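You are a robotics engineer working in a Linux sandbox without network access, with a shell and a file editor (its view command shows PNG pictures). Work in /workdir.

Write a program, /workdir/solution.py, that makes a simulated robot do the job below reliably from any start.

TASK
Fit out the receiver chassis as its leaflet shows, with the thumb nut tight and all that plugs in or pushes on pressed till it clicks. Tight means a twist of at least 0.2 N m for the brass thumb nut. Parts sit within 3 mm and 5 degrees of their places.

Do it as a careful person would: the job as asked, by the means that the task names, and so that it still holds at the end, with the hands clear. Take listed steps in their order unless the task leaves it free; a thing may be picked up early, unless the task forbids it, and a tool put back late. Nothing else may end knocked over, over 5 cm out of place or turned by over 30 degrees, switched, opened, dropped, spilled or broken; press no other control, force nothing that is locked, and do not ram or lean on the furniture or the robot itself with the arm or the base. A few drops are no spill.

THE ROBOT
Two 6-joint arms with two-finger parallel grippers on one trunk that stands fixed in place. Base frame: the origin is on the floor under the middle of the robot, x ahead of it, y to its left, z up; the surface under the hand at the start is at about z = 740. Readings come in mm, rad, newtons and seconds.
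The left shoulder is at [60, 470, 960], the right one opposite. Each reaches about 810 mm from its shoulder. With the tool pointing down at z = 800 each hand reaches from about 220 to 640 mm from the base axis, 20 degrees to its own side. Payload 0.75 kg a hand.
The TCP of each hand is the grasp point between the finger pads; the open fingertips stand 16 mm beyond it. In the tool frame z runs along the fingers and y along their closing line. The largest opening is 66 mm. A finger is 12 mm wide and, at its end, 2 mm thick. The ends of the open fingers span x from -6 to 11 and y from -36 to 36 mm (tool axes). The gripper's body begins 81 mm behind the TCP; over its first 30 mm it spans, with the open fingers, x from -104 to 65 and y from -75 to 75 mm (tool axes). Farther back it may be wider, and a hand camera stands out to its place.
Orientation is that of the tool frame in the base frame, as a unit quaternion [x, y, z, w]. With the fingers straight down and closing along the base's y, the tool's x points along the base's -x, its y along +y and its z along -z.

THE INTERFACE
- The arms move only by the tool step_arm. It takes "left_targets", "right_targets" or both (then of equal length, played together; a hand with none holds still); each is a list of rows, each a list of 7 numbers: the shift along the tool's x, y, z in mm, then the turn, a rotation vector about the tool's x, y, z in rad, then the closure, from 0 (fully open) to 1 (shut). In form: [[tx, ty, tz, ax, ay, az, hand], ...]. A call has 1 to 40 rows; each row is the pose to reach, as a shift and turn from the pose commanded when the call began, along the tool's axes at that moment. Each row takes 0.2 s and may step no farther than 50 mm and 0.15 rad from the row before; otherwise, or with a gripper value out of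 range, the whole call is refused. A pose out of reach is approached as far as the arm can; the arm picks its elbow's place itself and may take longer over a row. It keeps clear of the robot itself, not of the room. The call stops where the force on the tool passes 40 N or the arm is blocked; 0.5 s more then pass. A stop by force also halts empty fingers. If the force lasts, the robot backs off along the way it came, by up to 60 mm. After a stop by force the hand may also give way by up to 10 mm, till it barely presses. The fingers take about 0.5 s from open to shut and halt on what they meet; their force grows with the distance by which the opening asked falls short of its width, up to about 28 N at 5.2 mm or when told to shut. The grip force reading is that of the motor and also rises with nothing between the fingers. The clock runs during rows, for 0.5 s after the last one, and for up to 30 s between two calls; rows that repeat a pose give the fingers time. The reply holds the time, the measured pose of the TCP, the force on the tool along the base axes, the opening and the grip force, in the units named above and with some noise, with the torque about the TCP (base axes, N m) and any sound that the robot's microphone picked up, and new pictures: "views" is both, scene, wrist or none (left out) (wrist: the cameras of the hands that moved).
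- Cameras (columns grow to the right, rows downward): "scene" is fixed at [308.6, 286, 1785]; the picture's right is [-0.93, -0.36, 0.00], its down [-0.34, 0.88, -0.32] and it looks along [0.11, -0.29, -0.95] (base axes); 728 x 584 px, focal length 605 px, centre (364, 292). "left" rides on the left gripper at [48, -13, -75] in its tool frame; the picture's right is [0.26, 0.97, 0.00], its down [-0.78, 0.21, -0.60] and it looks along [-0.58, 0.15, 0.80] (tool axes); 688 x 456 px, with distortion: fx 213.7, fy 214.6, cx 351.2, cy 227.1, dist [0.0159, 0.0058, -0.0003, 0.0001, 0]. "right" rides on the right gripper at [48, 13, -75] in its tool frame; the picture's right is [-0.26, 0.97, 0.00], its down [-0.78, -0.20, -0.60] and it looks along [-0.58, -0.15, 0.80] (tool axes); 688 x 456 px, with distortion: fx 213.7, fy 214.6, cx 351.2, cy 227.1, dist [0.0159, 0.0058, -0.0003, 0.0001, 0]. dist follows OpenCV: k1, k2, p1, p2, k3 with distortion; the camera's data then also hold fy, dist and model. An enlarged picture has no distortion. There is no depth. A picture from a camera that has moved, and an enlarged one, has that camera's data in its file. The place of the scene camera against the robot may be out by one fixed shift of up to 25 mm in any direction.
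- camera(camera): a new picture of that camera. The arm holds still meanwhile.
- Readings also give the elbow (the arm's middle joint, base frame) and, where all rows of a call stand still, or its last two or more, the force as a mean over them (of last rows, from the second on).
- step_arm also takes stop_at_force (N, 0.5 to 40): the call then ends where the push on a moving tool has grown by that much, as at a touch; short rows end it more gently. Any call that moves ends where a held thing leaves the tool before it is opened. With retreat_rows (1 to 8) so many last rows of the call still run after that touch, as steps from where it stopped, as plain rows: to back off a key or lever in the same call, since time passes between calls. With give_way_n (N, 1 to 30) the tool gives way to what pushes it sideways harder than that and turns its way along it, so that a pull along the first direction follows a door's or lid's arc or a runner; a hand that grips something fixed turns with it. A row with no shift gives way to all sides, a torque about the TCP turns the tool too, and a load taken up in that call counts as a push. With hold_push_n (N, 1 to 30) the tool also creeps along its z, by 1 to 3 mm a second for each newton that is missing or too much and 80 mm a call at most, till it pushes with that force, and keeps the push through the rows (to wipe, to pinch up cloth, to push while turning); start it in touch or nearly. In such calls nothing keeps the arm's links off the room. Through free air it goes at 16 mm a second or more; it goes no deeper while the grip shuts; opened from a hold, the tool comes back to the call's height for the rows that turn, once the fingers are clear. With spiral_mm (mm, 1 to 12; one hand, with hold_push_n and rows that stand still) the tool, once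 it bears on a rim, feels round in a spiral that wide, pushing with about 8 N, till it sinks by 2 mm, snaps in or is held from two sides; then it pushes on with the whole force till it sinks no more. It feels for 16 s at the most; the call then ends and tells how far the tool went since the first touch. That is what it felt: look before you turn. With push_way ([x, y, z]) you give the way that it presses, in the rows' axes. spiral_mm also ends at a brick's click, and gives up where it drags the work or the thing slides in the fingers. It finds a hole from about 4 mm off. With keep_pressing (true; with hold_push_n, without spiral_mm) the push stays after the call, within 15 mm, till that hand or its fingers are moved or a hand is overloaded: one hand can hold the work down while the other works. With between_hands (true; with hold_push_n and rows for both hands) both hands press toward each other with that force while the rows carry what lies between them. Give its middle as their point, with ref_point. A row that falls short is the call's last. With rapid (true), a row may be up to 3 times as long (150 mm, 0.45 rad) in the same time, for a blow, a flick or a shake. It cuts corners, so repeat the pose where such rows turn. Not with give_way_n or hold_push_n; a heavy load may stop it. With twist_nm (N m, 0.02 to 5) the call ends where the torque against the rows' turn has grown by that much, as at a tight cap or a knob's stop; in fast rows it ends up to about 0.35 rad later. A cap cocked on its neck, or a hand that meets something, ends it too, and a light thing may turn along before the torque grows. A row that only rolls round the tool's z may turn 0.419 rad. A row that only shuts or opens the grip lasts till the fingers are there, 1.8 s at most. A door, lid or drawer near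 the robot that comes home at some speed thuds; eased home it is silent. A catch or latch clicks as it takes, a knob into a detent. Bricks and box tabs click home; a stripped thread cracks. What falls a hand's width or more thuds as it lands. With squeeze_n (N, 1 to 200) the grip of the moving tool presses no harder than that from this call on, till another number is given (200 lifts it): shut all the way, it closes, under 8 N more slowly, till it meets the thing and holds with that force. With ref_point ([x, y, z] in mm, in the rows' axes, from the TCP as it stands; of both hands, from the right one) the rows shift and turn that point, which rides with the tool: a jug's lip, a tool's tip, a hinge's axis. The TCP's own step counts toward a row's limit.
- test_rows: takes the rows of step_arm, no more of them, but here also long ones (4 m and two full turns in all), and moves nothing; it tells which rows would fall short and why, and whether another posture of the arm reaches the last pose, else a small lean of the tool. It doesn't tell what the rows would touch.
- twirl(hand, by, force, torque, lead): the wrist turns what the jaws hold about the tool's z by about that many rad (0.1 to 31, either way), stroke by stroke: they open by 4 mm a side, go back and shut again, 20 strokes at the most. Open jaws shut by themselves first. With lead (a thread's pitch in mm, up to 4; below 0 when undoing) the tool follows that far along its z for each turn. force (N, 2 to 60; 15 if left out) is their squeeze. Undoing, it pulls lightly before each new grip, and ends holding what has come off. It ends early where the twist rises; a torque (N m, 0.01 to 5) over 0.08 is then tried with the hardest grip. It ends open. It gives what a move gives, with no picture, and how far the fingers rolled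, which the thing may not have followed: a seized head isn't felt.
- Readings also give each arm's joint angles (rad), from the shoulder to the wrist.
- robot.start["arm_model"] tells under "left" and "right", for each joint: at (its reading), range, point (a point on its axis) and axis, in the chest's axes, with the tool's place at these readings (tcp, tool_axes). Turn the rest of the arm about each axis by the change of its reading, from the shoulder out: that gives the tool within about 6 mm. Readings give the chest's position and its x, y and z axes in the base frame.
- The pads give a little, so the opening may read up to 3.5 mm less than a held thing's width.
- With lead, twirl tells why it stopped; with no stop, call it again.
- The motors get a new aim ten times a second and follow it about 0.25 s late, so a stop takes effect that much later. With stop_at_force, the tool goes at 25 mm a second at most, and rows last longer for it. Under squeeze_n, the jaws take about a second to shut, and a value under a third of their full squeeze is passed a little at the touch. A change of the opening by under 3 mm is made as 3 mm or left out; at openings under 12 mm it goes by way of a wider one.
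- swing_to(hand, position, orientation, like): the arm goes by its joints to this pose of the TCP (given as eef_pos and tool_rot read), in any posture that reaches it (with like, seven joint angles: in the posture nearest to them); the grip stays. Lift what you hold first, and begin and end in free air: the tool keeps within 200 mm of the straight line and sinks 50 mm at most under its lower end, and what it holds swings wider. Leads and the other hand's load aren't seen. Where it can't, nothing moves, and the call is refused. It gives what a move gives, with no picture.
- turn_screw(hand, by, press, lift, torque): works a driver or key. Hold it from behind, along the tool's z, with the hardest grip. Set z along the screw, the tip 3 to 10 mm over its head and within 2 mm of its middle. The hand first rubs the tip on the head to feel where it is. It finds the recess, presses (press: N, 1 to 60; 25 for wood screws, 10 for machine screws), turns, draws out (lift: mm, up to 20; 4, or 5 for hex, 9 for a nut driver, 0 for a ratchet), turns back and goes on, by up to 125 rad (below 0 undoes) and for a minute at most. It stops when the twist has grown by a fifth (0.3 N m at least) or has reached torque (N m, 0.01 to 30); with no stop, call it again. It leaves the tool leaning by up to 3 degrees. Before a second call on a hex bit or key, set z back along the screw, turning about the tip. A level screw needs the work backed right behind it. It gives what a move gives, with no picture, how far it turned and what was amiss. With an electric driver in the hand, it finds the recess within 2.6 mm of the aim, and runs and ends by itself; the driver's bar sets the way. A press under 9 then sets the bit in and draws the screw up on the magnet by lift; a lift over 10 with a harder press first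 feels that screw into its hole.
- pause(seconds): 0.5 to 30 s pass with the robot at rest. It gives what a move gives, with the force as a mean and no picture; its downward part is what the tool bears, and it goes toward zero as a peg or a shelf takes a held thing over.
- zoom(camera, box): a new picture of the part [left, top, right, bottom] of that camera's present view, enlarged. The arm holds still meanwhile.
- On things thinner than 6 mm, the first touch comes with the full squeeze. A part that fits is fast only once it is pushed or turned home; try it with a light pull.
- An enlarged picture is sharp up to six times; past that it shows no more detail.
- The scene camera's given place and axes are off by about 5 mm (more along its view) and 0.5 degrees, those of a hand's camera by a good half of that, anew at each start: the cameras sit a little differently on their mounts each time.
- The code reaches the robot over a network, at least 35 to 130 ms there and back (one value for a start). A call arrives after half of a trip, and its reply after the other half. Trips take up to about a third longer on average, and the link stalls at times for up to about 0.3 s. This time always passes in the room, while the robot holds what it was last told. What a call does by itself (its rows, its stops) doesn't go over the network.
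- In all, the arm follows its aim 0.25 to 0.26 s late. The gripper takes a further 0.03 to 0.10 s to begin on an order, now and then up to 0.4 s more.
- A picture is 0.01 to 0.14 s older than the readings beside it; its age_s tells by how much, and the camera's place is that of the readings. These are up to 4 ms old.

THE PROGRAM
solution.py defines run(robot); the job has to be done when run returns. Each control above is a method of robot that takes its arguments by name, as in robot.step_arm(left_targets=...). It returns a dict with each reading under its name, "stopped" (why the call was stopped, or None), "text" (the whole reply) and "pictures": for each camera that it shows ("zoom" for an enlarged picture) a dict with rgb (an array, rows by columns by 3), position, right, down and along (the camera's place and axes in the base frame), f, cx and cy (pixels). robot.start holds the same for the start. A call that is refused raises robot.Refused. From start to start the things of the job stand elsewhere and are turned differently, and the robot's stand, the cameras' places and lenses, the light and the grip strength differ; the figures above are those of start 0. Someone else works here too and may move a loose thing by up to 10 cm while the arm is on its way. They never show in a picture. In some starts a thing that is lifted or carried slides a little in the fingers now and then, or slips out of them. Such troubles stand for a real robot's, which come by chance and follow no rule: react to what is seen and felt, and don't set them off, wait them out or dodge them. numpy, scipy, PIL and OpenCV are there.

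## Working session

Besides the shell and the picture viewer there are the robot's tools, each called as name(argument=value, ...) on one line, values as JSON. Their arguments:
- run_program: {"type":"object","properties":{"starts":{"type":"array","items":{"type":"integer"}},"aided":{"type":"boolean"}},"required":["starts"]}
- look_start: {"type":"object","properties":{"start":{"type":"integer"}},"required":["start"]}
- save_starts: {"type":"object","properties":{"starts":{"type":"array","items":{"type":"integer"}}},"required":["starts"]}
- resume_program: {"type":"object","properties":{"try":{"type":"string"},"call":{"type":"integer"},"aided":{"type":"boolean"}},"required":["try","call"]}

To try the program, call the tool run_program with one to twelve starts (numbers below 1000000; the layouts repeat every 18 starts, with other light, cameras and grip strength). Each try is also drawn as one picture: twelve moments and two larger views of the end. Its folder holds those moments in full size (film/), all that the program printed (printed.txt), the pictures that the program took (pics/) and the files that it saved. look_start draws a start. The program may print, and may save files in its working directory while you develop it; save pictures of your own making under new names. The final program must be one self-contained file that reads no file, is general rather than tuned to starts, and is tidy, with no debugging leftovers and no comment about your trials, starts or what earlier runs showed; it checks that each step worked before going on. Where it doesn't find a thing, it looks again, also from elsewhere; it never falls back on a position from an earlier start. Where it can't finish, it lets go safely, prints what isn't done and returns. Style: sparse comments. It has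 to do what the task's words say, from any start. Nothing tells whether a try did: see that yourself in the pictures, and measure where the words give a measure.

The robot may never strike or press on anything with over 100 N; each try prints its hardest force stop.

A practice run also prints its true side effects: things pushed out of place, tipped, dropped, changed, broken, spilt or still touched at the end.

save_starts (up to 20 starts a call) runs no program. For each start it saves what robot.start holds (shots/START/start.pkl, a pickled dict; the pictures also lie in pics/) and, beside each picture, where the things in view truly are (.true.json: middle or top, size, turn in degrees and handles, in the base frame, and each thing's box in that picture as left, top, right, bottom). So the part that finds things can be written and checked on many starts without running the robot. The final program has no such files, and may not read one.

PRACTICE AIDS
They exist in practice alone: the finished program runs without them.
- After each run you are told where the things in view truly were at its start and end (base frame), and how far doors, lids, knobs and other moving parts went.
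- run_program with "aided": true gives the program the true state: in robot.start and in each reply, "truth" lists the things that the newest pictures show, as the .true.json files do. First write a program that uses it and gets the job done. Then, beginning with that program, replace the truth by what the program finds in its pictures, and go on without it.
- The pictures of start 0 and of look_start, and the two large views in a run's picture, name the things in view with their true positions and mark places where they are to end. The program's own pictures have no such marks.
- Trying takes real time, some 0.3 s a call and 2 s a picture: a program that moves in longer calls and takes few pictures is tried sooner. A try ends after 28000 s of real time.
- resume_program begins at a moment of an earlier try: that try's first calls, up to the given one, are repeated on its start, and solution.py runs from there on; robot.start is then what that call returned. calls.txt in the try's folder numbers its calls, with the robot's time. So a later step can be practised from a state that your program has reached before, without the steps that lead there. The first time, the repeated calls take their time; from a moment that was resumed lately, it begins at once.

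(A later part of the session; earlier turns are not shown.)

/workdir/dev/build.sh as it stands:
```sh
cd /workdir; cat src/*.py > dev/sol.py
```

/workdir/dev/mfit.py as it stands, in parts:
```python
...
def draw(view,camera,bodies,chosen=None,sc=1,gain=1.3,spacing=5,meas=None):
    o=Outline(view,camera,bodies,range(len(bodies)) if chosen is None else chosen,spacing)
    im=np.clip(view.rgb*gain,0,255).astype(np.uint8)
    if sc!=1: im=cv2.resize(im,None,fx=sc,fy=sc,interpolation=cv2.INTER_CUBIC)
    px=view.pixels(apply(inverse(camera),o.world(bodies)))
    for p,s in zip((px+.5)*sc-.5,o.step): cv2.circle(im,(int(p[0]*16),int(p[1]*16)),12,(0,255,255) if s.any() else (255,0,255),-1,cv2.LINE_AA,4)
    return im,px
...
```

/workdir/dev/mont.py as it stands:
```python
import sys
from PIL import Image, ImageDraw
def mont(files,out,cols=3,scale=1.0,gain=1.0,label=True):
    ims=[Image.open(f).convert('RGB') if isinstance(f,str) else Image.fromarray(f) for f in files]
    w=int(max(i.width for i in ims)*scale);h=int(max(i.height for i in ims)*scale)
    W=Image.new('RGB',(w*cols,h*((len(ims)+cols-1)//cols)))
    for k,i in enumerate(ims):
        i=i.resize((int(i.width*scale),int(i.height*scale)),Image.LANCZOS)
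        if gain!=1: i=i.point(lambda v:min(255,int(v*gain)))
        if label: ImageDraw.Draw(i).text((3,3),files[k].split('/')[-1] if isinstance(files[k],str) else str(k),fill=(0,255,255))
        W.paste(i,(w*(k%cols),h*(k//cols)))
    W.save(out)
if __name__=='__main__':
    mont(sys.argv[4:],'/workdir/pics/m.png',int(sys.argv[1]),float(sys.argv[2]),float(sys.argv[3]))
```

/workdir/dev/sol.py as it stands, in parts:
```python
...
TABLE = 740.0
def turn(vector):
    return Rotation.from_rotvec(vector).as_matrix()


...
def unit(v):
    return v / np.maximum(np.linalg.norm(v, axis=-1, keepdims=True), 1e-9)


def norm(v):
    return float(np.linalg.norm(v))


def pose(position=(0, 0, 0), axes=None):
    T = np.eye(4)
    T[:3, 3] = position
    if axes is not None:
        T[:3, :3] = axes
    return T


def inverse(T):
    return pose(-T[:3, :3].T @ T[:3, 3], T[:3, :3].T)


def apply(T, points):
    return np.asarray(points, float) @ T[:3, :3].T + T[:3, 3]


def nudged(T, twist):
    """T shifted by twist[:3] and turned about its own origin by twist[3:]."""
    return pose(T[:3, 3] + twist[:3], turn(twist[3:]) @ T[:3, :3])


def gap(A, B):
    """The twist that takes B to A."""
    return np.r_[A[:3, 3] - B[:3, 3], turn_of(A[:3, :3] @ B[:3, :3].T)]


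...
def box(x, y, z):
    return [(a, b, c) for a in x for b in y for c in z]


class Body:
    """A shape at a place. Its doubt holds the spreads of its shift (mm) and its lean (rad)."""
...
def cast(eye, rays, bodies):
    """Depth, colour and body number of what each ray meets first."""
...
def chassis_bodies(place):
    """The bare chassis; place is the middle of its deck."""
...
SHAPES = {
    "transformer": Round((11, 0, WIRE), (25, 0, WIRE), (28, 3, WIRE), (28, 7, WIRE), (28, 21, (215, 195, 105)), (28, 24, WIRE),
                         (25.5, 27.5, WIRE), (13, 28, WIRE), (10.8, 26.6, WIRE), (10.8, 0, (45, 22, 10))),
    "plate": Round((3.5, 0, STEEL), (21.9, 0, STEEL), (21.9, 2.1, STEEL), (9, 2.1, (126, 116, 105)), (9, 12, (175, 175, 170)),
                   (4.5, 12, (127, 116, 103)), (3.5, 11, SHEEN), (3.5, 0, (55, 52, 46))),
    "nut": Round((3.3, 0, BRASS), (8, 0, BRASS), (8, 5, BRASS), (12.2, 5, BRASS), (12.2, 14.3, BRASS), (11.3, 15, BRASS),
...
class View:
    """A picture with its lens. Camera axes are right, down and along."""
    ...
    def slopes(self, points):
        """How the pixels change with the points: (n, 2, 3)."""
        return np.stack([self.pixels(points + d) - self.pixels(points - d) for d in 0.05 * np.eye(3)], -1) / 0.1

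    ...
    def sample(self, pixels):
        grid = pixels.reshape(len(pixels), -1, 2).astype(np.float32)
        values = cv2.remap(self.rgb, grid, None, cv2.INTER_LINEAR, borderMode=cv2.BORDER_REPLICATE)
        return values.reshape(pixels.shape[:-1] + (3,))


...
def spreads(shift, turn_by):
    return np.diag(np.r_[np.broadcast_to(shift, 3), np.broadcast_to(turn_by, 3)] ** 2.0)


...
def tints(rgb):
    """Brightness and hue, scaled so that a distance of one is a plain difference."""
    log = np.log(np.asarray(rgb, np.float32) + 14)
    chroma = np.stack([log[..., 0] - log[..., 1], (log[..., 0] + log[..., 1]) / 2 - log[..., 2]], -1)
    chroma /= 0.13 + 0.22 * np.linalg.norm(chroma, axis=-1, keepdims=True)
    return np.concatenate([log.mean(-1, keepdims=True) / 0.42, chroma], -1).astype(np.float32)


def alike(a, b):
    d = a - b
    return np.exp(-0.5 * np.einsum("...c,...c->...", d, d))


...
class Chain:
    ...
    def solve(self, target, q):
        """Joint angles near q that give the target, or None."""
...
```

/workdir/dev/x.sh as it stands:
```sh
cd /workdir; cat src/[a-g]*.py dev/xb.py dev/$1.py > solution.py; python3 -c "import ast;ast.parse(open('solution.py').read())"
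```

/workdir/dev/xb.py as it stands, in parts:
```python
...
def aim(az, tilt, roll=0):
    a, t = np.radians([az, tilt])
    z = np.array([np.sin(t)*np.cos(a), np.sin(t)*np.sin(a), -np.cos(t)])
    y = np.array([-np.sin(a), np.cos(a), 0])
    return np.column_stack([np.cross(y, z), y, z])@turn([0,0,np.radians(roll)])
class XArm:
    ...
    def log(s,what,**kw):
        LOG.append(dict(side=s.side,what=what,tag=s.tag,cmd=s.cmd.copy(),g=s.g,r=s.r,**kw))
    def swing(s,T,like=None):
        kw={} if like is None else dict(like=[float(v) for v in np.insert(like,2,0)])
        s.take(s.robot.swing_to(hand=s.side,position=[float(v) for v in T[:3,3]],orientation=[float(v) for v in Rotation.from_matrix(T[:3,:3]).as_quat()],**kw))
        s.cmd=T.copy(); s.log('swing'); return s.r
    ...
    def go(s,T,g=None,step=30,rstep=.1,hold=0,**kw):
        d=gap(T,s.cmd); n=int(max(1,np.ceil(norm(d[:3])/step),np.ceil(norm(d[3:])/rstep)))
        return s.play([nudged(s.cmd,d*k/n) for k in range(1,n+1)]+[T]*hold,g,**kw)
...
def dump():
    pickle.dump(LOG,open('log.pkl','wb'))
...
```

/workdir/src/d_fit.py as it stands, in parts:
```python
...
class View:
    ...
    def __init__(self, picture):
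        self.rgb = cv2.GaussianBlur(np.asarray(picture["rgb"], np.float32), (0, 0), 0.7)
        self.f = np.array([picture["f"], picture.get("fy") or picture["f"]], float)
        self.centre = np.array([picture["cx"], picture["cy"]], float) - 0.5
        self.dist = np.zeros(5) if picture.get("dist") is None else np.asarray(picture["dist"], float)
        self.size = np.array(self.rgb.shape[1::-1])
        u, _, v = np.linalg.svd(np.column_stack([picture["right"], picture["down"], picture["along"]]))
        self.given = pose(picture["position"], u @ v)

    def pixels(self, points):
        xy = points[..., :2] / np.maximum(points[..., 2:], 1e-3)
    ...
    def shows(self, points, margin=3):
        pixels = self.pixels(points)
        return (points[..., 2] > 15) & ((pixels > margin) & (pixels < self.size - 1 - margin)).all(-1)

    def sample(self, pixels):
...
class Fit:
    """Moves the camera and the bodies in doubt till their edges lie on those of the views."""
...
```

View /workdir/pics/m.png

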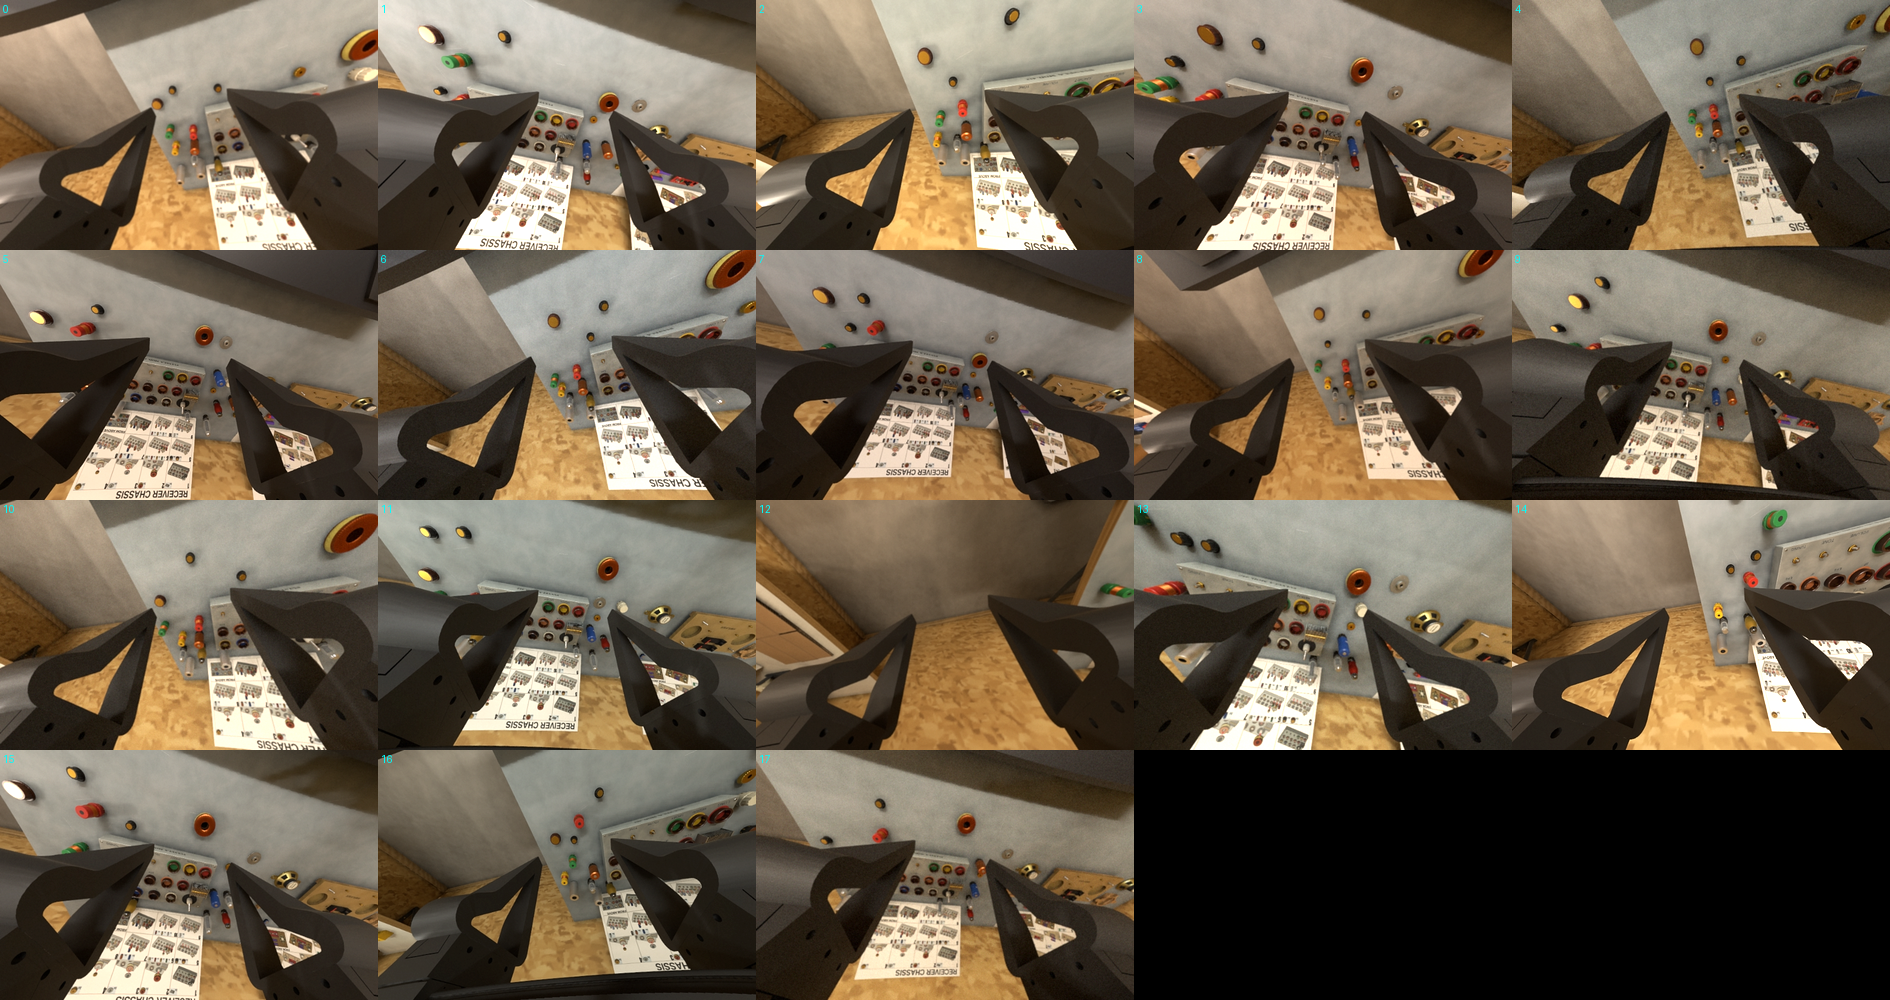

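```bash
cd /workdir && cat > src/g_hand.py <<'EOF'
# ---------------------------------------------------------------- the hand

# One finger in tool axes; y counts from its inner face at the tip.
FINGER_RIMS = np.array([[(-2.3, 0, 16), (-24, 6.5, -40)], [(8.2, 0, 16), (-2.3, 0, 16)], [(8.2, 1.5, 16), (15.5, 17, -15)]])
FINGER_PARTS = [
    [(-2.5, 0, 16), (8.5, 0, 16), (-2.5, 1.8, 16), (8.5, 1.8, 16), (-21, 5.5, -32), (20, 5.5, -32), (-21, 25, -32), (20, 25, -32)],
    box((-21, 20), (5.5, 25), (-32,)) + box((-27, 26), (6.5, 27), (-39,)) + box((-28, 29), (7.5, 27), (-48,)) + box((-20, 20), (7.5, 27), (-56, -73)),
]


def both_fingers(points, opening):
    one = np.asarray(points, float) + [0, opening / 2, 0]
    return np.stack([one, one * [1, -1, 1]])


def find_mount(looks, mount):
    """Where the camera sits in the tool frame, from the fingers' outline in (view, opening) pairs."""
    shares = np.linspace(0.04, 0.96, 14)[:, None]
    rims = FINGER_RIMS[:, :1] + shares * (FINGER_RIMS[:, 1:] - FINGER_RIMS[:, :1])
    grid3 = np.stack(np.meshgrid(*[np.arange(-9, 9.1, 1.0)] * 3), -1).reshape(-1, 3)
    cases, score = [], 0
    for view, opening in looks:
        points = both_fingers(rims, opening)
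        pixels = view.pixels(apply(inverse(mount), points))
        inside = view.pixels(apply(inverse(mount), both_fingers([(2, 4, -5)], opening)))[:, None]
        normals = unit(np.gradient(pixels, axis=2))[..., ::-1] * [1, -1]
        normals *= np.sign(((pixels - inside) * normals).sum(-1, keepdims=True))
        points, normals = points.reshape(-1, 3), normals.reshape(-1, 2)
        cases.append((view, points, normals))
        pixels = view.pixels(apply(inverse(mount), points[None, ::2] - grid3[:, None]))
        inner, outer = (np.log(view.sample(pixels + k * normals[::2]).mean(-1) + 15) for k in (-2.5, 2.5))
        score = score + np.clip(outer - inner, -0.3, 0.6).mean(1)
    state = np.r_[grid3[score.argmax()], 0, 0, 0]
    prior = np.linalg.inv(spreads(5, 0.005))
    for reach in (6, 4, 2.5, 2.5):
        camera, rows = nudged(mount, state), []
        offsets = np.arange(-reach, reach + 0.1, 0.25)
        for view, points, normals in cases:
            local = apply(inverse(camera), points)
            line = view.pixels(local)[:, None] + offsets[:, None] * normals[:, None]
            rise = (view.sample(line + normals[:, None]) - view.sample(line - normals[:, None])).mean(-1)
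            pull = np.einsum("ni,nij->nj", normals, view.slopes(local)) @ camera[:3, :3].T
            rows.append((-np.c_[pull, np.cross(points - camera[:3, 3], pull)], offsets[rise.argmax(1)], np.clip(rise.max(1) / 20, 0, 1)))
        J, miss, trust = (np.concatenate(r) for r in zip(*rows))
        step = np.zeros(6)
        for _ in range(6):
            weight = trust / (1 + ((miss - J @ step) / (reach / 3)) ** 2) ** 2 / 4
            step = np.linalg.solve(J.T @ (J * weight[:, None]) + prior, J.T @ (weight * miss) - prior @ state)
        state += step
    find_mount.debug = (cases, miss - J @ step, trust)
    return nudged(mount, state), float(np.mean((np.abs(miss - J @ step) < 1.2) * trust))


EOF
sh dev/build.sh; cat > dev/g3.py <<'EOF'
import sys; sys.path.insert(0,'/workdir/dev')
from mfit import *
import sol
from mont import mont
from scipy.optimize import least_squares
np.set_printoptions(precision=2,suppress=True,linewidth=200)
sets=[]
def nominal(side):
    s=pickle.load(open(f'/workdir/shots/0/start.pkl','rb'))
    v=View(s['pictures'][side]); T=pose(s[side+'_eef_pos'],Rotation.from_quat(s[side+'_tool_rot']).as_matrix()); M=inverse(T)@v.given
    M[:3,3]=[48,-13 if side=='left' else 13,-75]; return M
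for n in range(18):
    s=pickle.load(open(f'/workdir/shots/{n}/start.pkl','rb'))
    for side in ('left','right'): sets.append(([(View(s['pictures'][side]),66.)],nominal(side)))
L=pickle.load(open('/workdir/runs/011_start0/log.pkl','rb'))[-11:-1]
sets[0][0].extend((View(e['r']['pictures']['left']),e['r']['left_opening']) for e in L)
def model(p):
    return np.array([[(p[0],0,16),(p[1],p[2],-40)],[(p[3],p[4],16),(p[0],p[4],16+p[8])],[(p[3],p[5],16),(p[6],p[7],-15)]])
p=np.array([-2.3,-24,6.5,8.2,0,1.5,15.5,17,0]);p0=p.copy()
for it in range(5):
    sol.FINGER_RIMS=model(p); obs=[];X=[]
    for looks,M in sets:
        m,q=find_mount(looks,M); cases,miss,trust=find_mount.debug; k=0;o=[]
        for (view,pts,nr),(_,w) in zip(cases,looks):
            t=(view.pixels(apply(inverse(m),pts))*nr).sum(1)+miss[k:k+len(pts)]; o.append((view,w,nr,t,trust[k:k+len(pts)])); k+=len(pts)
        obs.append(o); X.append(np.r_[gap(m,M),q])
    X=np.array(X); print(p,X.mean(0),X.std(0),X[:,6].min())
    shares=np.linspace(0.04,0.96,14)[:,None]
    def res(z):
        F=model(z[:9]); rims=F[:,:1]+shares*(F[:,1:]-F[:,:1]); r=[(z[:9]-p0)/3]
        for i,o in enumerate(obs):
            s=z[9+6*i:15+6*i]; m=nudged(sets[i][1],s); r.append(s/[3,3,3,.004,.004,.004])
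            for view,w,nr,t,tr in o: 
                e=((view.pixels(apply(inverse(m),both_fingers(rims,w).reshape(-1,3)))*nr).sum(1)-t); r.append(tr*e/np.sqrt(1+e*e/2))
        return np.concatenate(r)
    if it<4: p=least_squares(res,np.r_[p,X[:,:6].ravel()],x_scale='jac',max_nfev=4).x[:9]
print(X*[1,1,1,1000,1000,1000,1]); print(model(p))
ims=[]
for i in (0,3,11,24,25,26):
    looks,M=sets[i]; m=nudged(M,X[i,:6]); v,w=looks[0]
    im=(255*(v.rgb/255.)**.6).astype(np.uint8)
    for part in FINGER_PARTS:
        for f in both_fingers(part,w):
            P=apply(inverse(m),f); P=P[P[:,2]>3]
            cv2.polylines(im,[cv2.convexHull(v.pixels(P).astype(np.int32))],True,(255,0,0))
    for q in v.pixels(apply(inverse(m),both_fingers(model(p)[:,:1]+shares*(model(p)[:,1:]-model(p)[:,:1]),w).reshape(-1,3))): cv2.circle(im,tuple(q.round().astype(int)),1,(0,255,255),-1)
    ims.append(im)
mont(ims,'/workdir/pics/m.png',3,.95)
EOF
time python3 dev/g3.py
```

```text
[ -2.3 -24.    6.5   8.2   0.    1.5  15.5  17.    0. ] [ 0.43 -0.25  0.37  0.    0.    0.    0.73] [2.42 2.13 2.73 0.   0.   0.   0.04] 0.663256824016571
[ -2.09 -22.07   5.43   7.54  -0.02   2.77  14.15  15.29  -0.15] [ 0.03 -0.23  0.06  0.   -0.   -0.    0.94] [2.48 2.09 2.85 0.   0.   0.   0.04] 0.80115807056427
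[ -2.12 -22.03   5.44   7.63  -0.01   2.53  14.08  15.31   0.03] [-0.   -0.24  0.08  0.   -0.   -0.    0.94] [2.48 2.09 2.85 0.   0.   0.   0.04] 0.8010176420211792
[ -2.12 -22.06   5.44   7.65  -0.02   2.5   14.1   15.29   0.04] [-0.   -0.24  0.11  0.   -0.   -0.    0.94] [2.48 2.09 2.85 0.   0.   0.   0.04] 0.8023591041564941
[ -2.13 -22.05   5.44   7.65  -0.02   2.53  14.11  15.26   0.03] [ 0.   -0.24  0.12  0.   -0.   -0.    0.94] [2.48 2.09 2.86 0.   0.   0.   0.04] 0.7917506694793701
[[ 0.69  3.03  1.35  2.1  -1.49 -2.    1.  ]
 [-1.02  2.43 -1.77  1.67 -0.15 -2.79  0.99]
 [ 0.9  -4.3  -0.61  1.26  0.48 -1.2   0.98]
 [-3.29  0.7   0.29  0.93 -0.11 -0.77  0.96]
 [-0.86 -1.22 -1.26  0.22 -0.28  0.67  0.89]
 [ 0.74  0.92 -2.08  0.48 -0.52 -0.46  0.97]
 [ 1.57  0.02  1.4   1.23  0.03 -1.9   0.94]
 [ 3.14  1.64  0.94  1.73  0.58 -1.3   0.88]
 [ 1.22 -0.61  3.48 -0.4   0.24 -0.37  0.94]
 [ 3.98  2.59 -3.42  3.06  0.57 -3.88  0.97]
 [-2.26  3.15  4.4   0.7  -0.13 -1.47  0.95]
 [ 2.86  0.02 -2.52  1.53 -0.01 -0.44  0.89]
 [-2.87  3.57  2.29 -2.41  0.16  1.46  0.96]
 [-3.59 -1.78  2.95  1.57 -0.5  -0.53  0.99]
 [-1.1  -2.09  3.99 -0.15 -0.01  0.82  0.95]
 [-1.69 -3.18 -2.28  0.4  -0.11  2.3   0.97]
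 [ 1.67  2.13 -1.14  0.64  0.33 -0.99  0.89]
 [ 0.85 -0.84 -2.51  1.39 -0.47 -1.03  0.97]
 [ 3.1  -2.87 -5.65  0.45  0.04 -0.65  0.95]
 [ 4.02 -4.64  0.38  0.16  0.58  1.38  0.93]
 [ 2.29 -1.31 -3.8  -0.28  0.1  -0.25  0.92]
 [-1.98  0.47  1.35 -0.37 -0.26  0.43  0.98]
 [ 0.67 -3.3  -2.94  1.11  0.16 -1.62  0.93]
 [-1.17 -0.3   2.44  2.46  0.38 -2.7   0.98]
 [-1.79  0.16 -0.74  0.84 -0.42 -0.11  0.92]
 [ 3.84 -0.54  1.68 -1.24  0.9   1.28  0.79]
 [-1.71  0.28  3.53  1.51  0.26 -2.03  0.91]
 [-3.86  0.81  2.21  0.48 -0.11  0.26  0.99]
 [-3.81 -0.06  0.36 -0.07 -0.35 -0.63  0.93]
 [-2.53 -0.57  2.57  1.65  0.02 -1.17  0.94]
 [ 2.38  0.03  2.15 -1.43  0.64  1.66  0.94]
 [ 2.81  0.78 -1.91 -0.26  0.47  0.32  0.94]
 [-4.3   1.11  2.97  1.21 -0.6  -0.37  0.9 ]
 [ 2.33 -3.4  -6.94  0.91 -0.4  -1.4   0.96]
 [ 0.73 -2.81 -2.07 -0.17 -0.3   0.72  0.95]
 [-1.9   1.41  5.3  -2.88 -0.03  3.37  0.93]]
[[[ -2.13   0.    16.  ]
  [-22.05   5.44 -40.  ]]

 [[  7.65  -0.02  16.  ]
  [ -2.13  -0.02  16.03]]

 [[  7.65   2.53  16.  ]
  [ 14.11  15.26 -15.  ]]]
real	0m18.571s
user	0m20.678s
sys	0m1.175s
```

View /workdir/pics/m.png

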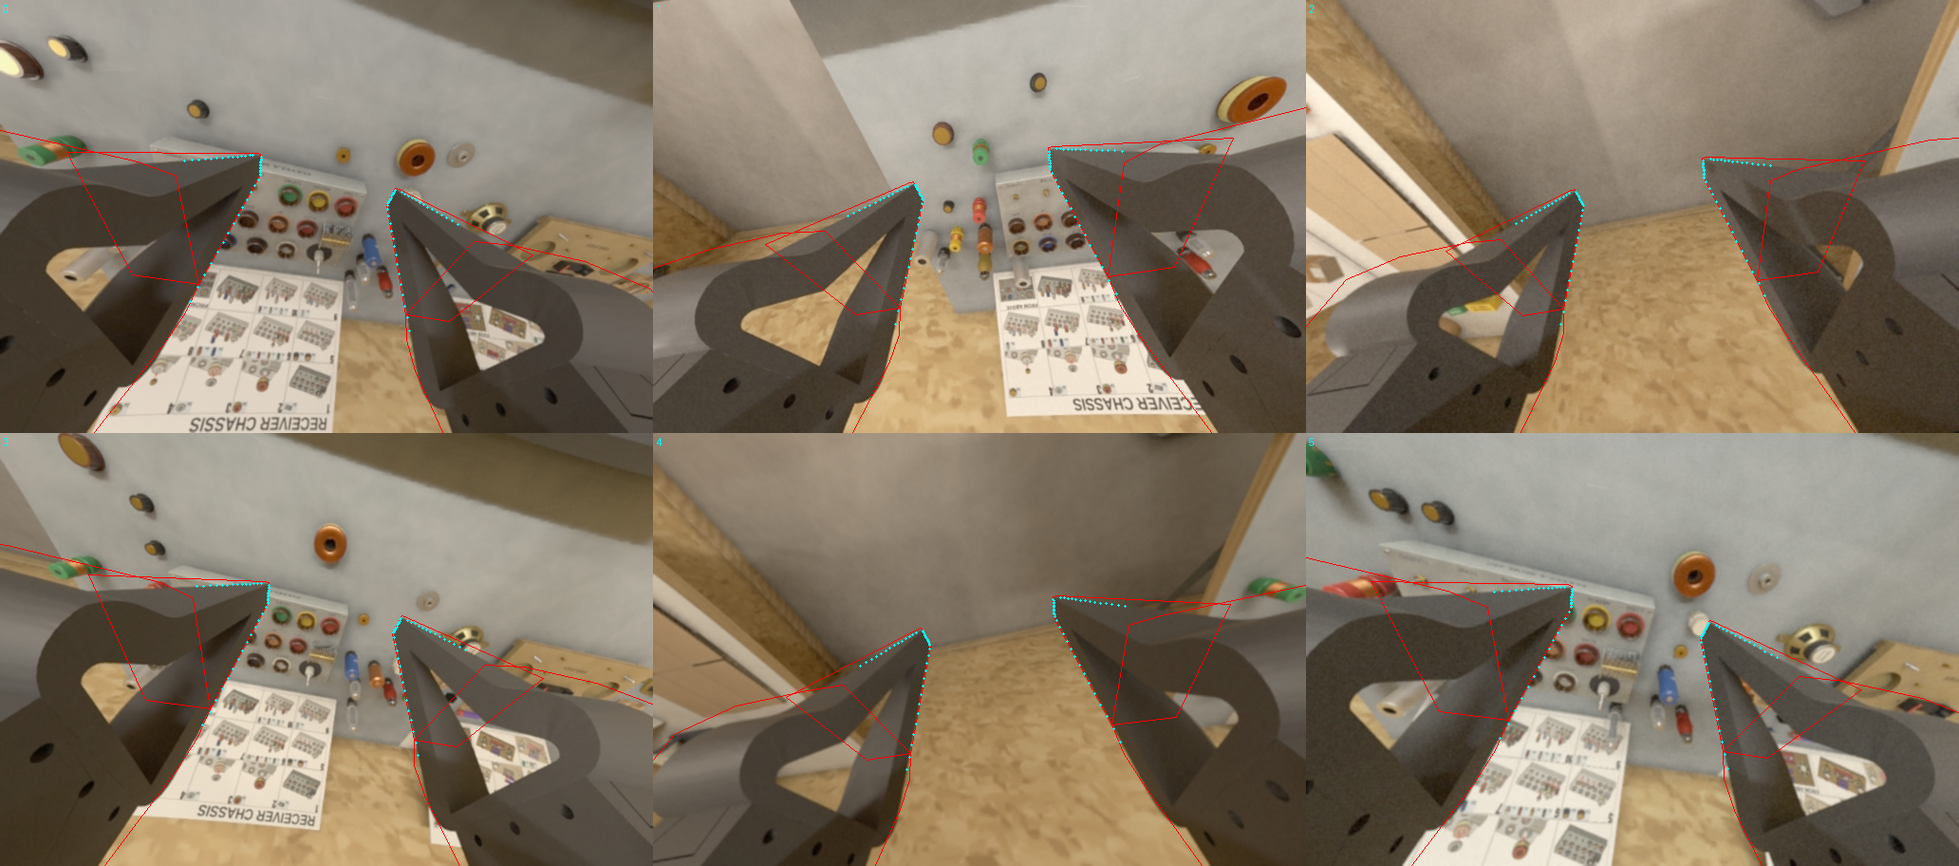

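```bash
cd /workdir && python3 - <<'EOF'
s=open('src/g_hand.py').read()
a=s.index("FINGER_RIMS ="); b=s.index("def both_fingers")
s=s[:a]+'''FINGER_RIMS = np.array([[(-2.1, 0, 16), (-22.05, 5.45, -40)], [(7.65, 0, 16), (-2.1, 0, 16)], [(7.65, 2.5, 16), (14.1, 15.3, -15)]])
FINGER_PARTS = [
    box((-2.2, 7.8), (0, 2.5), (16,)) + box((-19.5, 18), (4.7, 23), (-32,)),
    box((-19.5, 19), (4.7, 23), (-32,)) + box((-23, 25), (5.5, 26), (-39,)) + box((-25, 27), (6.5, 26), (-48,)) + box((-19, 19), (6.5, 26), (-56, -73)),
]


'''+s[b:]
s=s.replace("    find_mount.debug = (cases, miss - J @ step, trust)\n","")
open('src/g_hand.py','w').write(s)
EOF
cat > dev/e5.py <<'EOF'
def main(robot):
    L,R=XArm(robot,'left'),XArm(robot,'right')
    rng=np.random.default_rng(1)
    def park(A,sg):
        A.go(pose([280,sg*480,1080],aim(0,0))); A.swing(pose([130,sg*720,1060],aim(sg*75,0)))
    park(R,-1)
    for A,sg in ((L,1),(R,-1)):
        A.go(pose([330,sg*420,1050],aim(0,0))); A.swing(pose([400,sg*200,1000],aim(-sg*35,10)))
        n=0
        while n<34:
            p=np.array([rng.uniform(380,630),sg*rng.uniform(-90,300),rng.uniform(915,960)])
            az=np.degrees(np.arctan2(p[1]-sg*470,p[0]-60))+rng.uniform(-45,45)
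            T=pose(p,aim(az,rng.uniform(5,58),rng.uniform(-8,8)))
            if norm(apply(T,[0,0,-200])-A.chain.shoulder)>590 or norm(apply(T,[0,0,-200])[:2]-A.chain.shoulder[:2])<300: continue
            q=A.chain.solve(T,A.q)
            if q is None or q[4]<.35: continue
            n+=1; A.tag='cal'; A.go(T,hold=1,views='wrist')
            if n%6==0:
                for d in ([0,0,15],[0,0,-15],[8,8,0],[-8,-8,0]): A.tag='small'; A.go(nudged(A.cmd,np.r_[d,0,0,0]),hold=1,views='wrist')
        A.tag=''; A.go(pose([400,sg*200,1000],aim(-sg*35,10)))
        park(A,sg)
EOF
sh dev/x.sh e5
```

```text
(no output)
```

run_program(starts=[0,1,2])

```text
start 0: the program ran to its end; ended at 232 s after 120 calls; force stops 0; side effects: none; picture: runs/012_start0/film.png
truly, at the start (base frame, mm): ring transformer middle [380.0, 247.0, 754.0], turned -77.0 degrees; clamping plate middle [361.0, 328.0, 746.0], turned -119.0 degrees; brass thumb nut middle [405.0, 131.0, 747.0], turned -73.0 degrees; small black knob middle [395.0, -87.0, 749.0], turned -129.0 degrees; small black knob middle [368.0, -219.0, 749.0], turned -116.0 degrees; brown tuning knob middle [398.0, -280.0, 749.0], turned -107.0 degrees; cream voltage plug middle [450.0, 277.0, 758.0], turned -56.0 degrees; red coil middle [518.0, -191.0, 769.0], turned -52.0 degrees; yellow coil middle [577.0, -276.0, 769.0], turned -33.0 degrees; green coil middle [496.0, -270.0, 769.0], turned 38.0 degrees; copper coil can middle [577.0, -201.0, 775.0], turned 66.0 degrees; copper coil can middle [587.0, 350.0, 775.0], turned 85.0 degrees; big blue capacitor middle [577.0, 241.0, 778.0], turned 127.0 degrees; short clear tube middle [642.0, 248.0, 778.0], turned 168.0 degrees; short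 clear tube middle [644.0, -218.0, 778.0], turned -155.0 degrees; silver screening can middle [704.0, -206.0, 781.0], turned -94.0 degrees
truly, at the end (base frame, mm): ring transformer middle [380.0, 247.0, 754.0], turned -77.0 degrees; clamping plate middle [361.0, 328.0, 746.0], turned -119.0 degrees; brass thumb nut middle [405.0, 131.0, 747.0], turned -73.0 degrees; small black knob middle [395.0, -87.0, 749.0], turned -129.0 degrees; small black knob middle [368.0, -219.0, 749.0], turned -116.0 degrees; brown tuning knob middle [398.0, -280.0, 749.0], turned -107.0 degrees; cream voltage plug middle [450.0, 277.0, 758.0], turned -56.0 degrees; red coil middle [518.0, -191.0, 769.0], turned -52.0 degrees; yellow coil middle [577.0, -276.0, 769.0], turned -33.0 degrees; green coil middle [496.0, -270.0, 769.0], turned 38.0 degrees; copper coil can middle [577.0, -201.0, 775.0], turned 66.0 degrees; copper coil can middle [587.0, 350.0, 775.0], turned 85.0 degrees; big blue capacitor middle [577.0, 241.0, 778.0], turned 127.0 degrees; short clear tube middle [642.0, 248.0, 778.0], turned 168.0 degrees; short clear tube middle [644.0, -218.0, 778.0], turned -155.0 degrees; silver screening can middle [704.0, -206.0, 781.0], turned -94.0 degrees

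start 1: the program ran to its end; ended at 234 s after 120 calls; force stops 0; side effects: none; picture: runs/012_start1/film.png
truly, at the start (base frame, mm): ring transformer middle [395.0, 244.0, 754.0], turned -64.0 degrees; clamping plate middle [386.0, 346.0, 746.0], turned -72.0 degrees; brass thumb nut middle [467.0, 226.0, 747.0], turned -104.0 degrees; small black knob middle [314.0, -53.0, 749.0], turned -127.0 degrees; small black knob middle [502.0, -245.0, 749.0], turned -77.0 degrees; brown tuning knob middle [358.0, -212.0, 749.0], turned -77.0 degrees; cream voltage plug middle [496.0, 349.0, 758.0], turned -101.0 degrees; red coil middle [506.0, -179.0, 769.0], turned -52.0 degrees; yellow coil middle [575.0, -244.0, 769.0], turned -16.0 degrees; green coil middle [391.0, -153.0, 769.0], turned 47.0 degrees; copper coil can middle [576.0, -179.0, 775.0], turned 55.0 degrees; copper coil can middle [562.0, 310.0, 775.0], turned 92.0 degrees; big blue capacitor middle [578.0, 238.0, 778.0], turned 132.0 degrees; short clear tube middle [671.0, 271.0, 778.0], turned 146.0 degrees; short clear tube middle [635.0, -294.0, 778.0], turned -179.0 degrees; silver screening can middle [692.0, -111.0, 781.0], turned -66.0 degrees
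truly, at the end (base frame, mm): ring transformer middle [395.0, 244.0, 754.0], turned -64.0 degrees; clamping plate middle [386.0, 346.0, 746.0], turned -72.0 degrees; brass thumb nut middle [467.0, 226.0, 747.0], turned -104.0 degrees; small black knob middle [314.0, -53.0, 749.0], turned -127.0 degrees; small black knob middle [502.0, -245.0, 749.0], turned -77.0 degrees; brown tuning knob middle [358.0, -212.0, 749.0], turned -77.0 degrees; cream voltage plug middle [496.0, 349.0, 758.0], turned -101.0 degrees; red coil middle [506.0, -179.0, 769.0], turned -52.0 degrees; yellow coil middle [575.0, -244.0, 769.0], turned -16.0 degrees; green coil middle [391.0, -153.0, 769.0], turned 47.0 degrees; copper coil can middle [576.0, -179.0, 775.0], turned 55.0 degrees; copper coil can middle [562.0, 310.0, 775.0], turned 92.0 degrees; big blue capacitor middle [578.0, 238.0, 778.0], turned 132.0 degrees; short clear tube middle [671.0, 271.0, 778.0], turned 146.0 degrees; short clear tube middle [635.0, -294.0, 778.0], turned -179.0 degrees; silver screening can middle [692.0, -111.0, 781.0], turned -66.0 degrees

start 2: the program ran to its end; ended at 238 s after 120 calls; force stops 0; side effects: none; picture: runs/012_start2/film.png
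truly, at the start (base frame, mm): ring transformer middle [379.0, 222.0, 754.0], turned -90.0 degrees; clamping plate middle [390.0, 339.0, 746.0], turned -98.0 degrees; brass thumb nut middle [473.0, 234.0, 747.0], turned -116.0 degrees; small black knob middle [327.0, -84.0, 749.0], turned -126.0 degrees; small black knob middle [431.0, -214.0, 749.0], turned -107.0 degrees; brown tuning knob middle [363.0, -271.0, 749.0], turned -125.0 degrees; cream voltage plug middle [487.0, 315.0, 758.0], turned -108.0 degrees; red coil middle [501.0, -194.0, 769.0], turned -60.0 degrees; yellow coil middle [622.0, -298.0, 769.0], turned -39.0 degrees; green coil middle [531.0, -268.0, 769.0], turned 24.0 degrees; copper coil can middle [581.0, -190.0, 775.0], turned 62.0 degrees; copper coil can middle [584.0, 313.0, 775.0], turned 87.0 degrees; big blue capacitor middle [584.0, 224.0, 778.0], turned 133.0 degrees; short clear tube middle [643.0, 264.0, 778.0], turned 173.0 degrees; short clear tube middle [641.0, -227.0, 778.0], turned 175.0 degrees; silver screening can middle [695.0, -204.0, 781.0], turned -92.0 degrees
truly, at the end (base frame, mm): ring transformer middle [379.0, 222.0, 754.0], turned -90.0 degrees; clamping plate middle [390.0, 339.0, 746.0], turned -98.0 degrees; brass thumb nut middle [473.0, 234.0, 747.0], turned -116.0 degrees; small black knob middle [327.0, -84.0, 749.0], turned -126.0 degrees; small black knob middle [431.0, -214.0, 749.0], turned -107.0 degrees; brown tuning knob middle [363.0, -271.0, 749.0], turned -125.0 degrees; cream voltage plug middle [487.0, 315.0, 758.0], turned -108.0 degrees; red coil middle [501.0, -194.0, 769.0], turned -60.0 degrees; yellow coil middle [622.0, -298.0, 769.0], turned -39.0 degrees; green coil middle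 [531.0, -268.0, 769.0], turned 24.0 degrees; copper coil can middle [581.0, -190.0, 775.0], turned 62.0 degrees; copper coil can middle [584.0, 313.0, 775.0], turned 87.0 degrees; big blue capacitor middle [584.0, 224.0, 778.0], turned 133.0 degrees; short clear tube middle [643.0, 264.0, 778.0], turned 173.0 degrees; short clear tube middle [641.0, -227.0, 778.0], turned 175.0 degrees; silver screening can middle [695.0, -204.0, 781.0], turned -92.0 degrees
```

```bash
cd /workdir && python3 - <<'EOF'
s=open('src/d_fit.py').read()
s=s.replace("""        self.given = pose(picture["position"], u @ v)
""","""        self.given = pose(picture["position"], u @ v)
        self.hidden = np.zeros(self.rgb.shape[:2], np.uint8)
""")
s=s.replace("""        return (points[..., 2] > 15) & ((pixels > margin) & (pixels < self.size - 1 - margin)).all(-1)
""","""        inside = (points[..., 2] > 15) & ((pixels > margin) & (pixels < self.size - 1 - margin)).all(-1)
        pixels = np.clip(pixels, 0, self.size - 1).astype(int)
        return inside & ((self.hidden[pixels[..., 1], pixels[..., 0]] == 0) | (margin < 0))
""")
open('src/d_fit.py','w').write(s)
s=open('src/g_hand.py').read()
s=s.replace('''def find_mount(''','''def hide_fingers(view, mount, opening):
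    for part in FINGER_PARTS:
        for finger in both_fingers(part, opening):
            points = apply(inverse(mount), finger)
            points[:, 2] = np.maximum(points[:, 2], 3)
            cv2.fillConvexPoly(view.hidden, cv2.convexHull(view.pixels(points).round().astype(np.int32)), 1)
    view.hidden = cv2.dilate(view.hidden, np.ones((7, 7), np.uint8))


def find_mount(''')
s+='''def rough_camera(view, camera, spread, bodies):
    """The camera pose, within its spread, at which the bodies' colours fall best on the picture."""
    pixels = np.stack(np.meshgrid(*[np.arange(4, n - 4, 5.0) for n in view.size]), -1)
    rays, eye = view.rays(pixels.reshape(-1, 2)) @ camera[:3, :3].T, camera[:3, 3]
    depth, colour, owner = cast(eye, rays, bodies)
    depth = np.where(owner >= 0, depth, (TABLE - eye[2]) / np.minimum(rays[:, 2], -1e-3))
    points = eye + rays * depth[:, None]
    usable = view.shows(apply(inverse(camera), points)) & (depth < 420)
    marked = np.array([isinstance(b.shape, Round) for b in bodies] + [False])[owner]
    around = cv2.dilate(marked.reshape(pixels.shape[:2]).astype(np.uint8), np.ones((7, 7))).ravel() > 0
    on, off = np.flatnonzero(usable & marked), np.flatnonzero(usable & around & ~marked)
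    if min(len(on), len(off)) < 20:
        return camera
    plain = np.percentile(view.sample(pixels.reshape(1, -1, 2)[:, off])[0] / colour[off], 60, axis=0)
    dice = np.random.default_rng(0)
    odds = np.sqrt(1 / np.bincount(owner[on])[owner[on]])
    picks = np.r_[dice.choice(on, 240, p=odds / odds.sum()), dice.choice(off, 120)]
    wanted, local = tints(colour[picks]), (points[picks] - eye).astype(np.float32)
    mean, cover = np.zeros(6), spread
    for blur in (5, 4, 3, 2.5, 2, 1.5):
        picture = tints(cv2.GaussianBlur(view.rgb, (0, 0), blur) / plain)
        picture[view.hidden > 0] = 9
        twists = dice.multivariate_normal(mean, cover, 1500 if blur == 5 else 400)
        moved = ((local - twists[:, None, :3]) @ (turn(twists[:, 3:]) @ camera[:3, :3])).astype(np.float32)
        seen = cv2.remap(picture, view.pixels(moved).astype(np.float32), None, cv2.INTER_NEAREST, borderValue=(9, 9, 9))
        score = np.where(seen[..., 0] > 8, 0.35, alike(seen, wanted)).mean(1)
        score -= 0.002 * np.einsum("ni,ij,nj->n", twists, np.linalg.inv(spread), twists)
        best = twists[np.argsort(-score)[:25]]
        mean, cover = best.mean(0), 1.3 * np.cov(best.T) + 0.002 * spread
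    return nudged(camera, mean)


'''
open('src/g_hand.py','w').write(s)
EOF
sh dev/build.sh; cat > dev/c1.py <<'EOF'
import sys,time; sys.path.insert(0,'/workdir/dev')
from mfit import *
from mont import mont
np.set_printoptions(precision=2,suppress=True,linewidth=200)
n=int(sys.argv[1])
s=pickle.load(open(f'/workdir/shots/{n}/start.pkl','rb'))
cam,ch,F=pickle.load(open(f'/workdir/dev/scene{n}.pkl','rb'))
B=chassis_bodies(ch)+[Body(k,SHAPES[k],pose(f)) for k,f in F]
L=[e for e in pickle.load(open(f'/workdir/runs/012_start{n}/log.pkl','rb')) if e['tag']]
out=[];ims=[]
for side in ('left','right'):
    v=View(s['pictures'][side]); T=pose(s[side+'_eef_pos'],Rotation.from_quat(s[side+'_tool_rot']).as_matrix()); M=inverse(T)@v.given; M[:3,3]=[48,-13 if side=='left' else 13,-75]
    m,q=find_mount([(v,66.)],M)
    for k,e in enumerate([e for e in L if e['side']==side]):
        v=View(e['r']['pictures'][side]); hide_fingers(v,m,66)
        g=v.given@inverse(M)@m
        t=time.time(); S=spreads(12,.045)
        c=rough_camera(v,g,S,B); t1=time.time()
        fit=Fit([v],g,S,B,range(len(B)),(8,4,2.5),start=c)
        d=gap(fit.camera@inverse(m),g@inverse(m))
        print(side[0],k,e['tag'][0],d[:3].round(1),np.degrees(d[3:]).round(1),'ov %.2f'%fit.overall,fit.count.sum(),'rough %.1f %.1f'%(norm(gap(c,fit.camera)[:3]),np.degrees(norm(gap(c,fit.camera)[3:]))),np.sqrt(np.diag(fit.spread))[:3].round(2),'t %.2f %.2f'%(t1-t,time.time()-t1))
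        out.append(dict(side=side,tag=e['tag'],cam=fit.camera,spread=fit.spread,ov=fit.overall,n=fit.count.sum(),given=v.given,M=M,m=m,cmd=e['cmd'],r={k:v for k,v in e['r'].items() if k!='pictures'}))
        if k in (1,8,20): ims.append(draw(v,fit.camera,B)[0])
pickle.dump(out,open(f'/workdir/dev/cal{n}.pkl','wb'))
if n==0: mont(ims,'/workdir/pics/m.png',3,.95)
EOF
export OMP_NUM_THREADS=1; (python3 dev/c1.py 1 > /tmp/o1 &) ; python3 dev/c1.py 0 > /tmp/o0; sed -n '1,20p;55,70p' /tmp/o0
```

```text
l 0 c [-1.5  3.1 -1. ] [-0.4 -0.1 -0. ] ov 0.13 217 rough 4.0 0.4 [1.42 1.27 1.93] t 0.23 0.05
l 1 c [ 9.1 -8.9 -6.1] [-0.  -0.1 -0.4] ov 0.65 778 rough 6.4 1.4 [0.28 0.19 0.38] t 0.23 0.10
l 2 c [ 9.9 -9.4 -2.1] [ 0.6 -0.5 -0.3] ov 0.70 550 rough 11.7 1.2 [0.34 0.31 0.33] t 0.22 0.10
l 3 c [ 9.3 -8.3 -4.8] [ 0.  -0.5 -0.3] ov 0.72 837 rough 10.4 0.6 [0.35 0.27 0.34] t 0.22 0.10
l 4 c [ 8.7 -9.1 -5.1] [ 0.2 -0.1 -0.4] ov 0.70 791 rough 9.8 0.5 [0.35 0.2  0.5 ] t 0.23 0.11
l 5 c [ 8.9 -8.9 -4.3] [ 0.1 -0.7 -0.2] ov 0.69 886 rough 9.2 0.6 [0.26 0.22 0.25] t 0.22 0.10
l 6 s [ 8.9 -8.9 -4. ] [ 0.1 -0.7 -0.2] ov 0.68 858 rough 8.7 0.5 [0.29 0.24 0.27] t 0.22 0.10
l 7 s [ 6.1 -8.6 -1.1] [ 0.6 -0.8  0.3] ov 0.55 863 rough 7.9 0.9 [0.3  0.29 0.36] t 0.21 0.10
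l 8 s [ 9.1 -9.1 -3.9] [ 0.2 -0.7 -0.2] ov 0.69 826 rough 7.9 1.5 [0.28 0.23 0.26] t 0.20 0.09
l 9 s [ 6.3 -8.7 -0.3] [ 0.7 -0.8  0.3] ov 0.55 861 rough 8.6 1.0 [0.29 0.29 0.35] t 0.21 0.09
l 10 c [-12.7  -5.9  -5.7] [ 1.1 -0.4 -0.8] ov 0.14 499 rough 9.7 2.2 [0.85 1.42 1.03] t 0.20 0.10
l 11 c [  8.6 -10.1  -3.3] [-0.1 -1.  -0.2] ov 0.63 1053 rough 9.4 1.2 [0.22 0.24 0.3 ] t 0.21 0.11
l 12 c [ 8.7 -9.4 -3.6] [-0.1 -0.9 -0.2] ov 0.67 851 rough 11.4 0.6 [0.26 0.32 0.34] t 0.21 0.09
l 13 c [ 10.  -10.   -2.2] [ 0.8 -0.9 -0.2] ov 0.67 866 rough 10.5 1.2 [0.35 0.29 0.22] t 0.21 0.10
l 14 c [  8.9 -10.4  -3.3] [ 0.3 -0.4 -0.6] ov 0.61 840 rough 12.8 1.1 [0.32 0.17 0.3 ] t 0.20 0.10
l 15 c [ 2.6 -8.7  5.6] [0.8 0.1 0.6] ov 0.42 1030 rough 10.5 0.8 [0.39 0.34 0.52] t 0.21 0.12
l 16 s [  8.5 -10.6  -2.6] [ 0.5 -1.1 -0.4] ov 0.64 1038 rough 10.9 0.7 [0.27 0.26 0.36] t 0.21 0.12
l 17 s [  8.5 -10.7  -2.8] [ 0.5 -1.1 -0.4] ov 0.64 1085 rough 13.2 1.4 [0.26 0.25 0.35] t 0.21 0.12
l 18 s [  8.5 -10.7  -2.7] [ 0.5 -1.1 -0.4] ov 0.64 1073 rough 10.9 1.5 [0.25 0.23 0.33] t 0.21 0.13
l 19 s [  8.4 -10.6  -2.6] [ 0.5 -1.1 -0.4] ov 0.64 1085 rough 12.6 1.5 [0.25 0.24 0.34] t 0.22 0.12
r 0 c [ 8.3 -8.3 -0.5] [2.1 0.6 0.5] ov 0.67 645 rough 11.9 2.9 [0.34 0.35 0.16] t 0.22 0.08
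r 1 c [ 8.9 -7.2  3.2] [ 1.9  0.2 -0. ] ov 0.60 504 rough 13.3 1.9 [0.47 0.56 0.57] t 0.21 0.09
r 2 c [ 10.4 -11.5   1.5] [ 1.8  0.6 -0.2] ov 0.54 1043 rough 16.7 2.0 [0.27 0.29 0.3 ] t 0.21 0.12
r 3 c [ 5.9 -1.8 -1.1] [-0.1  0.2  1.7] ov 0.15 802 rough 8.4 1.8 [0.67 0.35 0.67] t 0.20 0.09
r 4 c [ 1.3 -1.  -3. ] [-0.8  1.2  0.1] ov 0.16 946 rough 2.6 1.0 [0.38 0.64 0.52] t 0.21 0.10
r 5 c [ 7.3 -9.7 -1.1] [1.6 0.7 0.1] ov 0.58 809 rough 13.8 1.7 [0.43 0.4  0.35] t 0.21 0.10
r 6 s [ 7.5 -9.4 -0.8] [1.6 0.8 0.3] ov 0.59 830 rough 12.8 2.1 [0.51 0.45 0.38] t 0.21 0.10
r 7 s [ 8.6 -9.6 -0.5] [1.6 1.  0.3] ov 0.59 843 rough 15.0 1.9 [0.55 0.45 0.44] t 0.21 0.10
r 8 s [ 8.2 -9.9 -0.5] [1.6 0.9 0.3] ov 0.59 842 rough 14.6 1.9 [0.54 0.46 0.45] t 0.21 0.11
r 9 s [ 8.2 -9.8 -0.3] [1.6 0.9 0.2] ov 0.58 832 rough 14.9 1.9 [0.5  0.41 0.39] t 0.20 0.10
r 10 c [ 10.4 -12.    1.2] [ 1.8  1.  -0.1] ov 0.57 1116 rough 14.8 2.5 [0.32 0.28 0.35] t 0.21 0.11
r 11 c [-3.9 -0.2  3.2] [-0.1 -0.1  0. ] ov 0.13 1018 rough 5.2 0.2 [0.75 0.58 0.87] t 0.20 0.12
r 12 c [ 0.7  1.5 -3.1] [ 1.3 -1.5 -0.7] ov 0.17 974 rough 6.5 2.0 [0.62 0.68 0.7 ] t 0.21 0.11
r 13 c [ 10.2 -10.4   2.5] [ 1.7  0.6 -0.2] ov 0.53 1071 rough 14.3 2.0 [0.32 0.32 0.38] t 0.21 0.12
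r 14 c [ 8.1 -9.4  1.5] [2.  1.2 0.5] ov 0.56 1112 rough 15.0 2.5 [0.33 0.29 0.26] t 0.21 0.12
r 15 c [0.2 0.8 3.4] [-1.6  0.8 -0.3] ov 0.12 940 rough 8.4 1.4 [1.02 0.5  0.92] t 0.20 0.11
```

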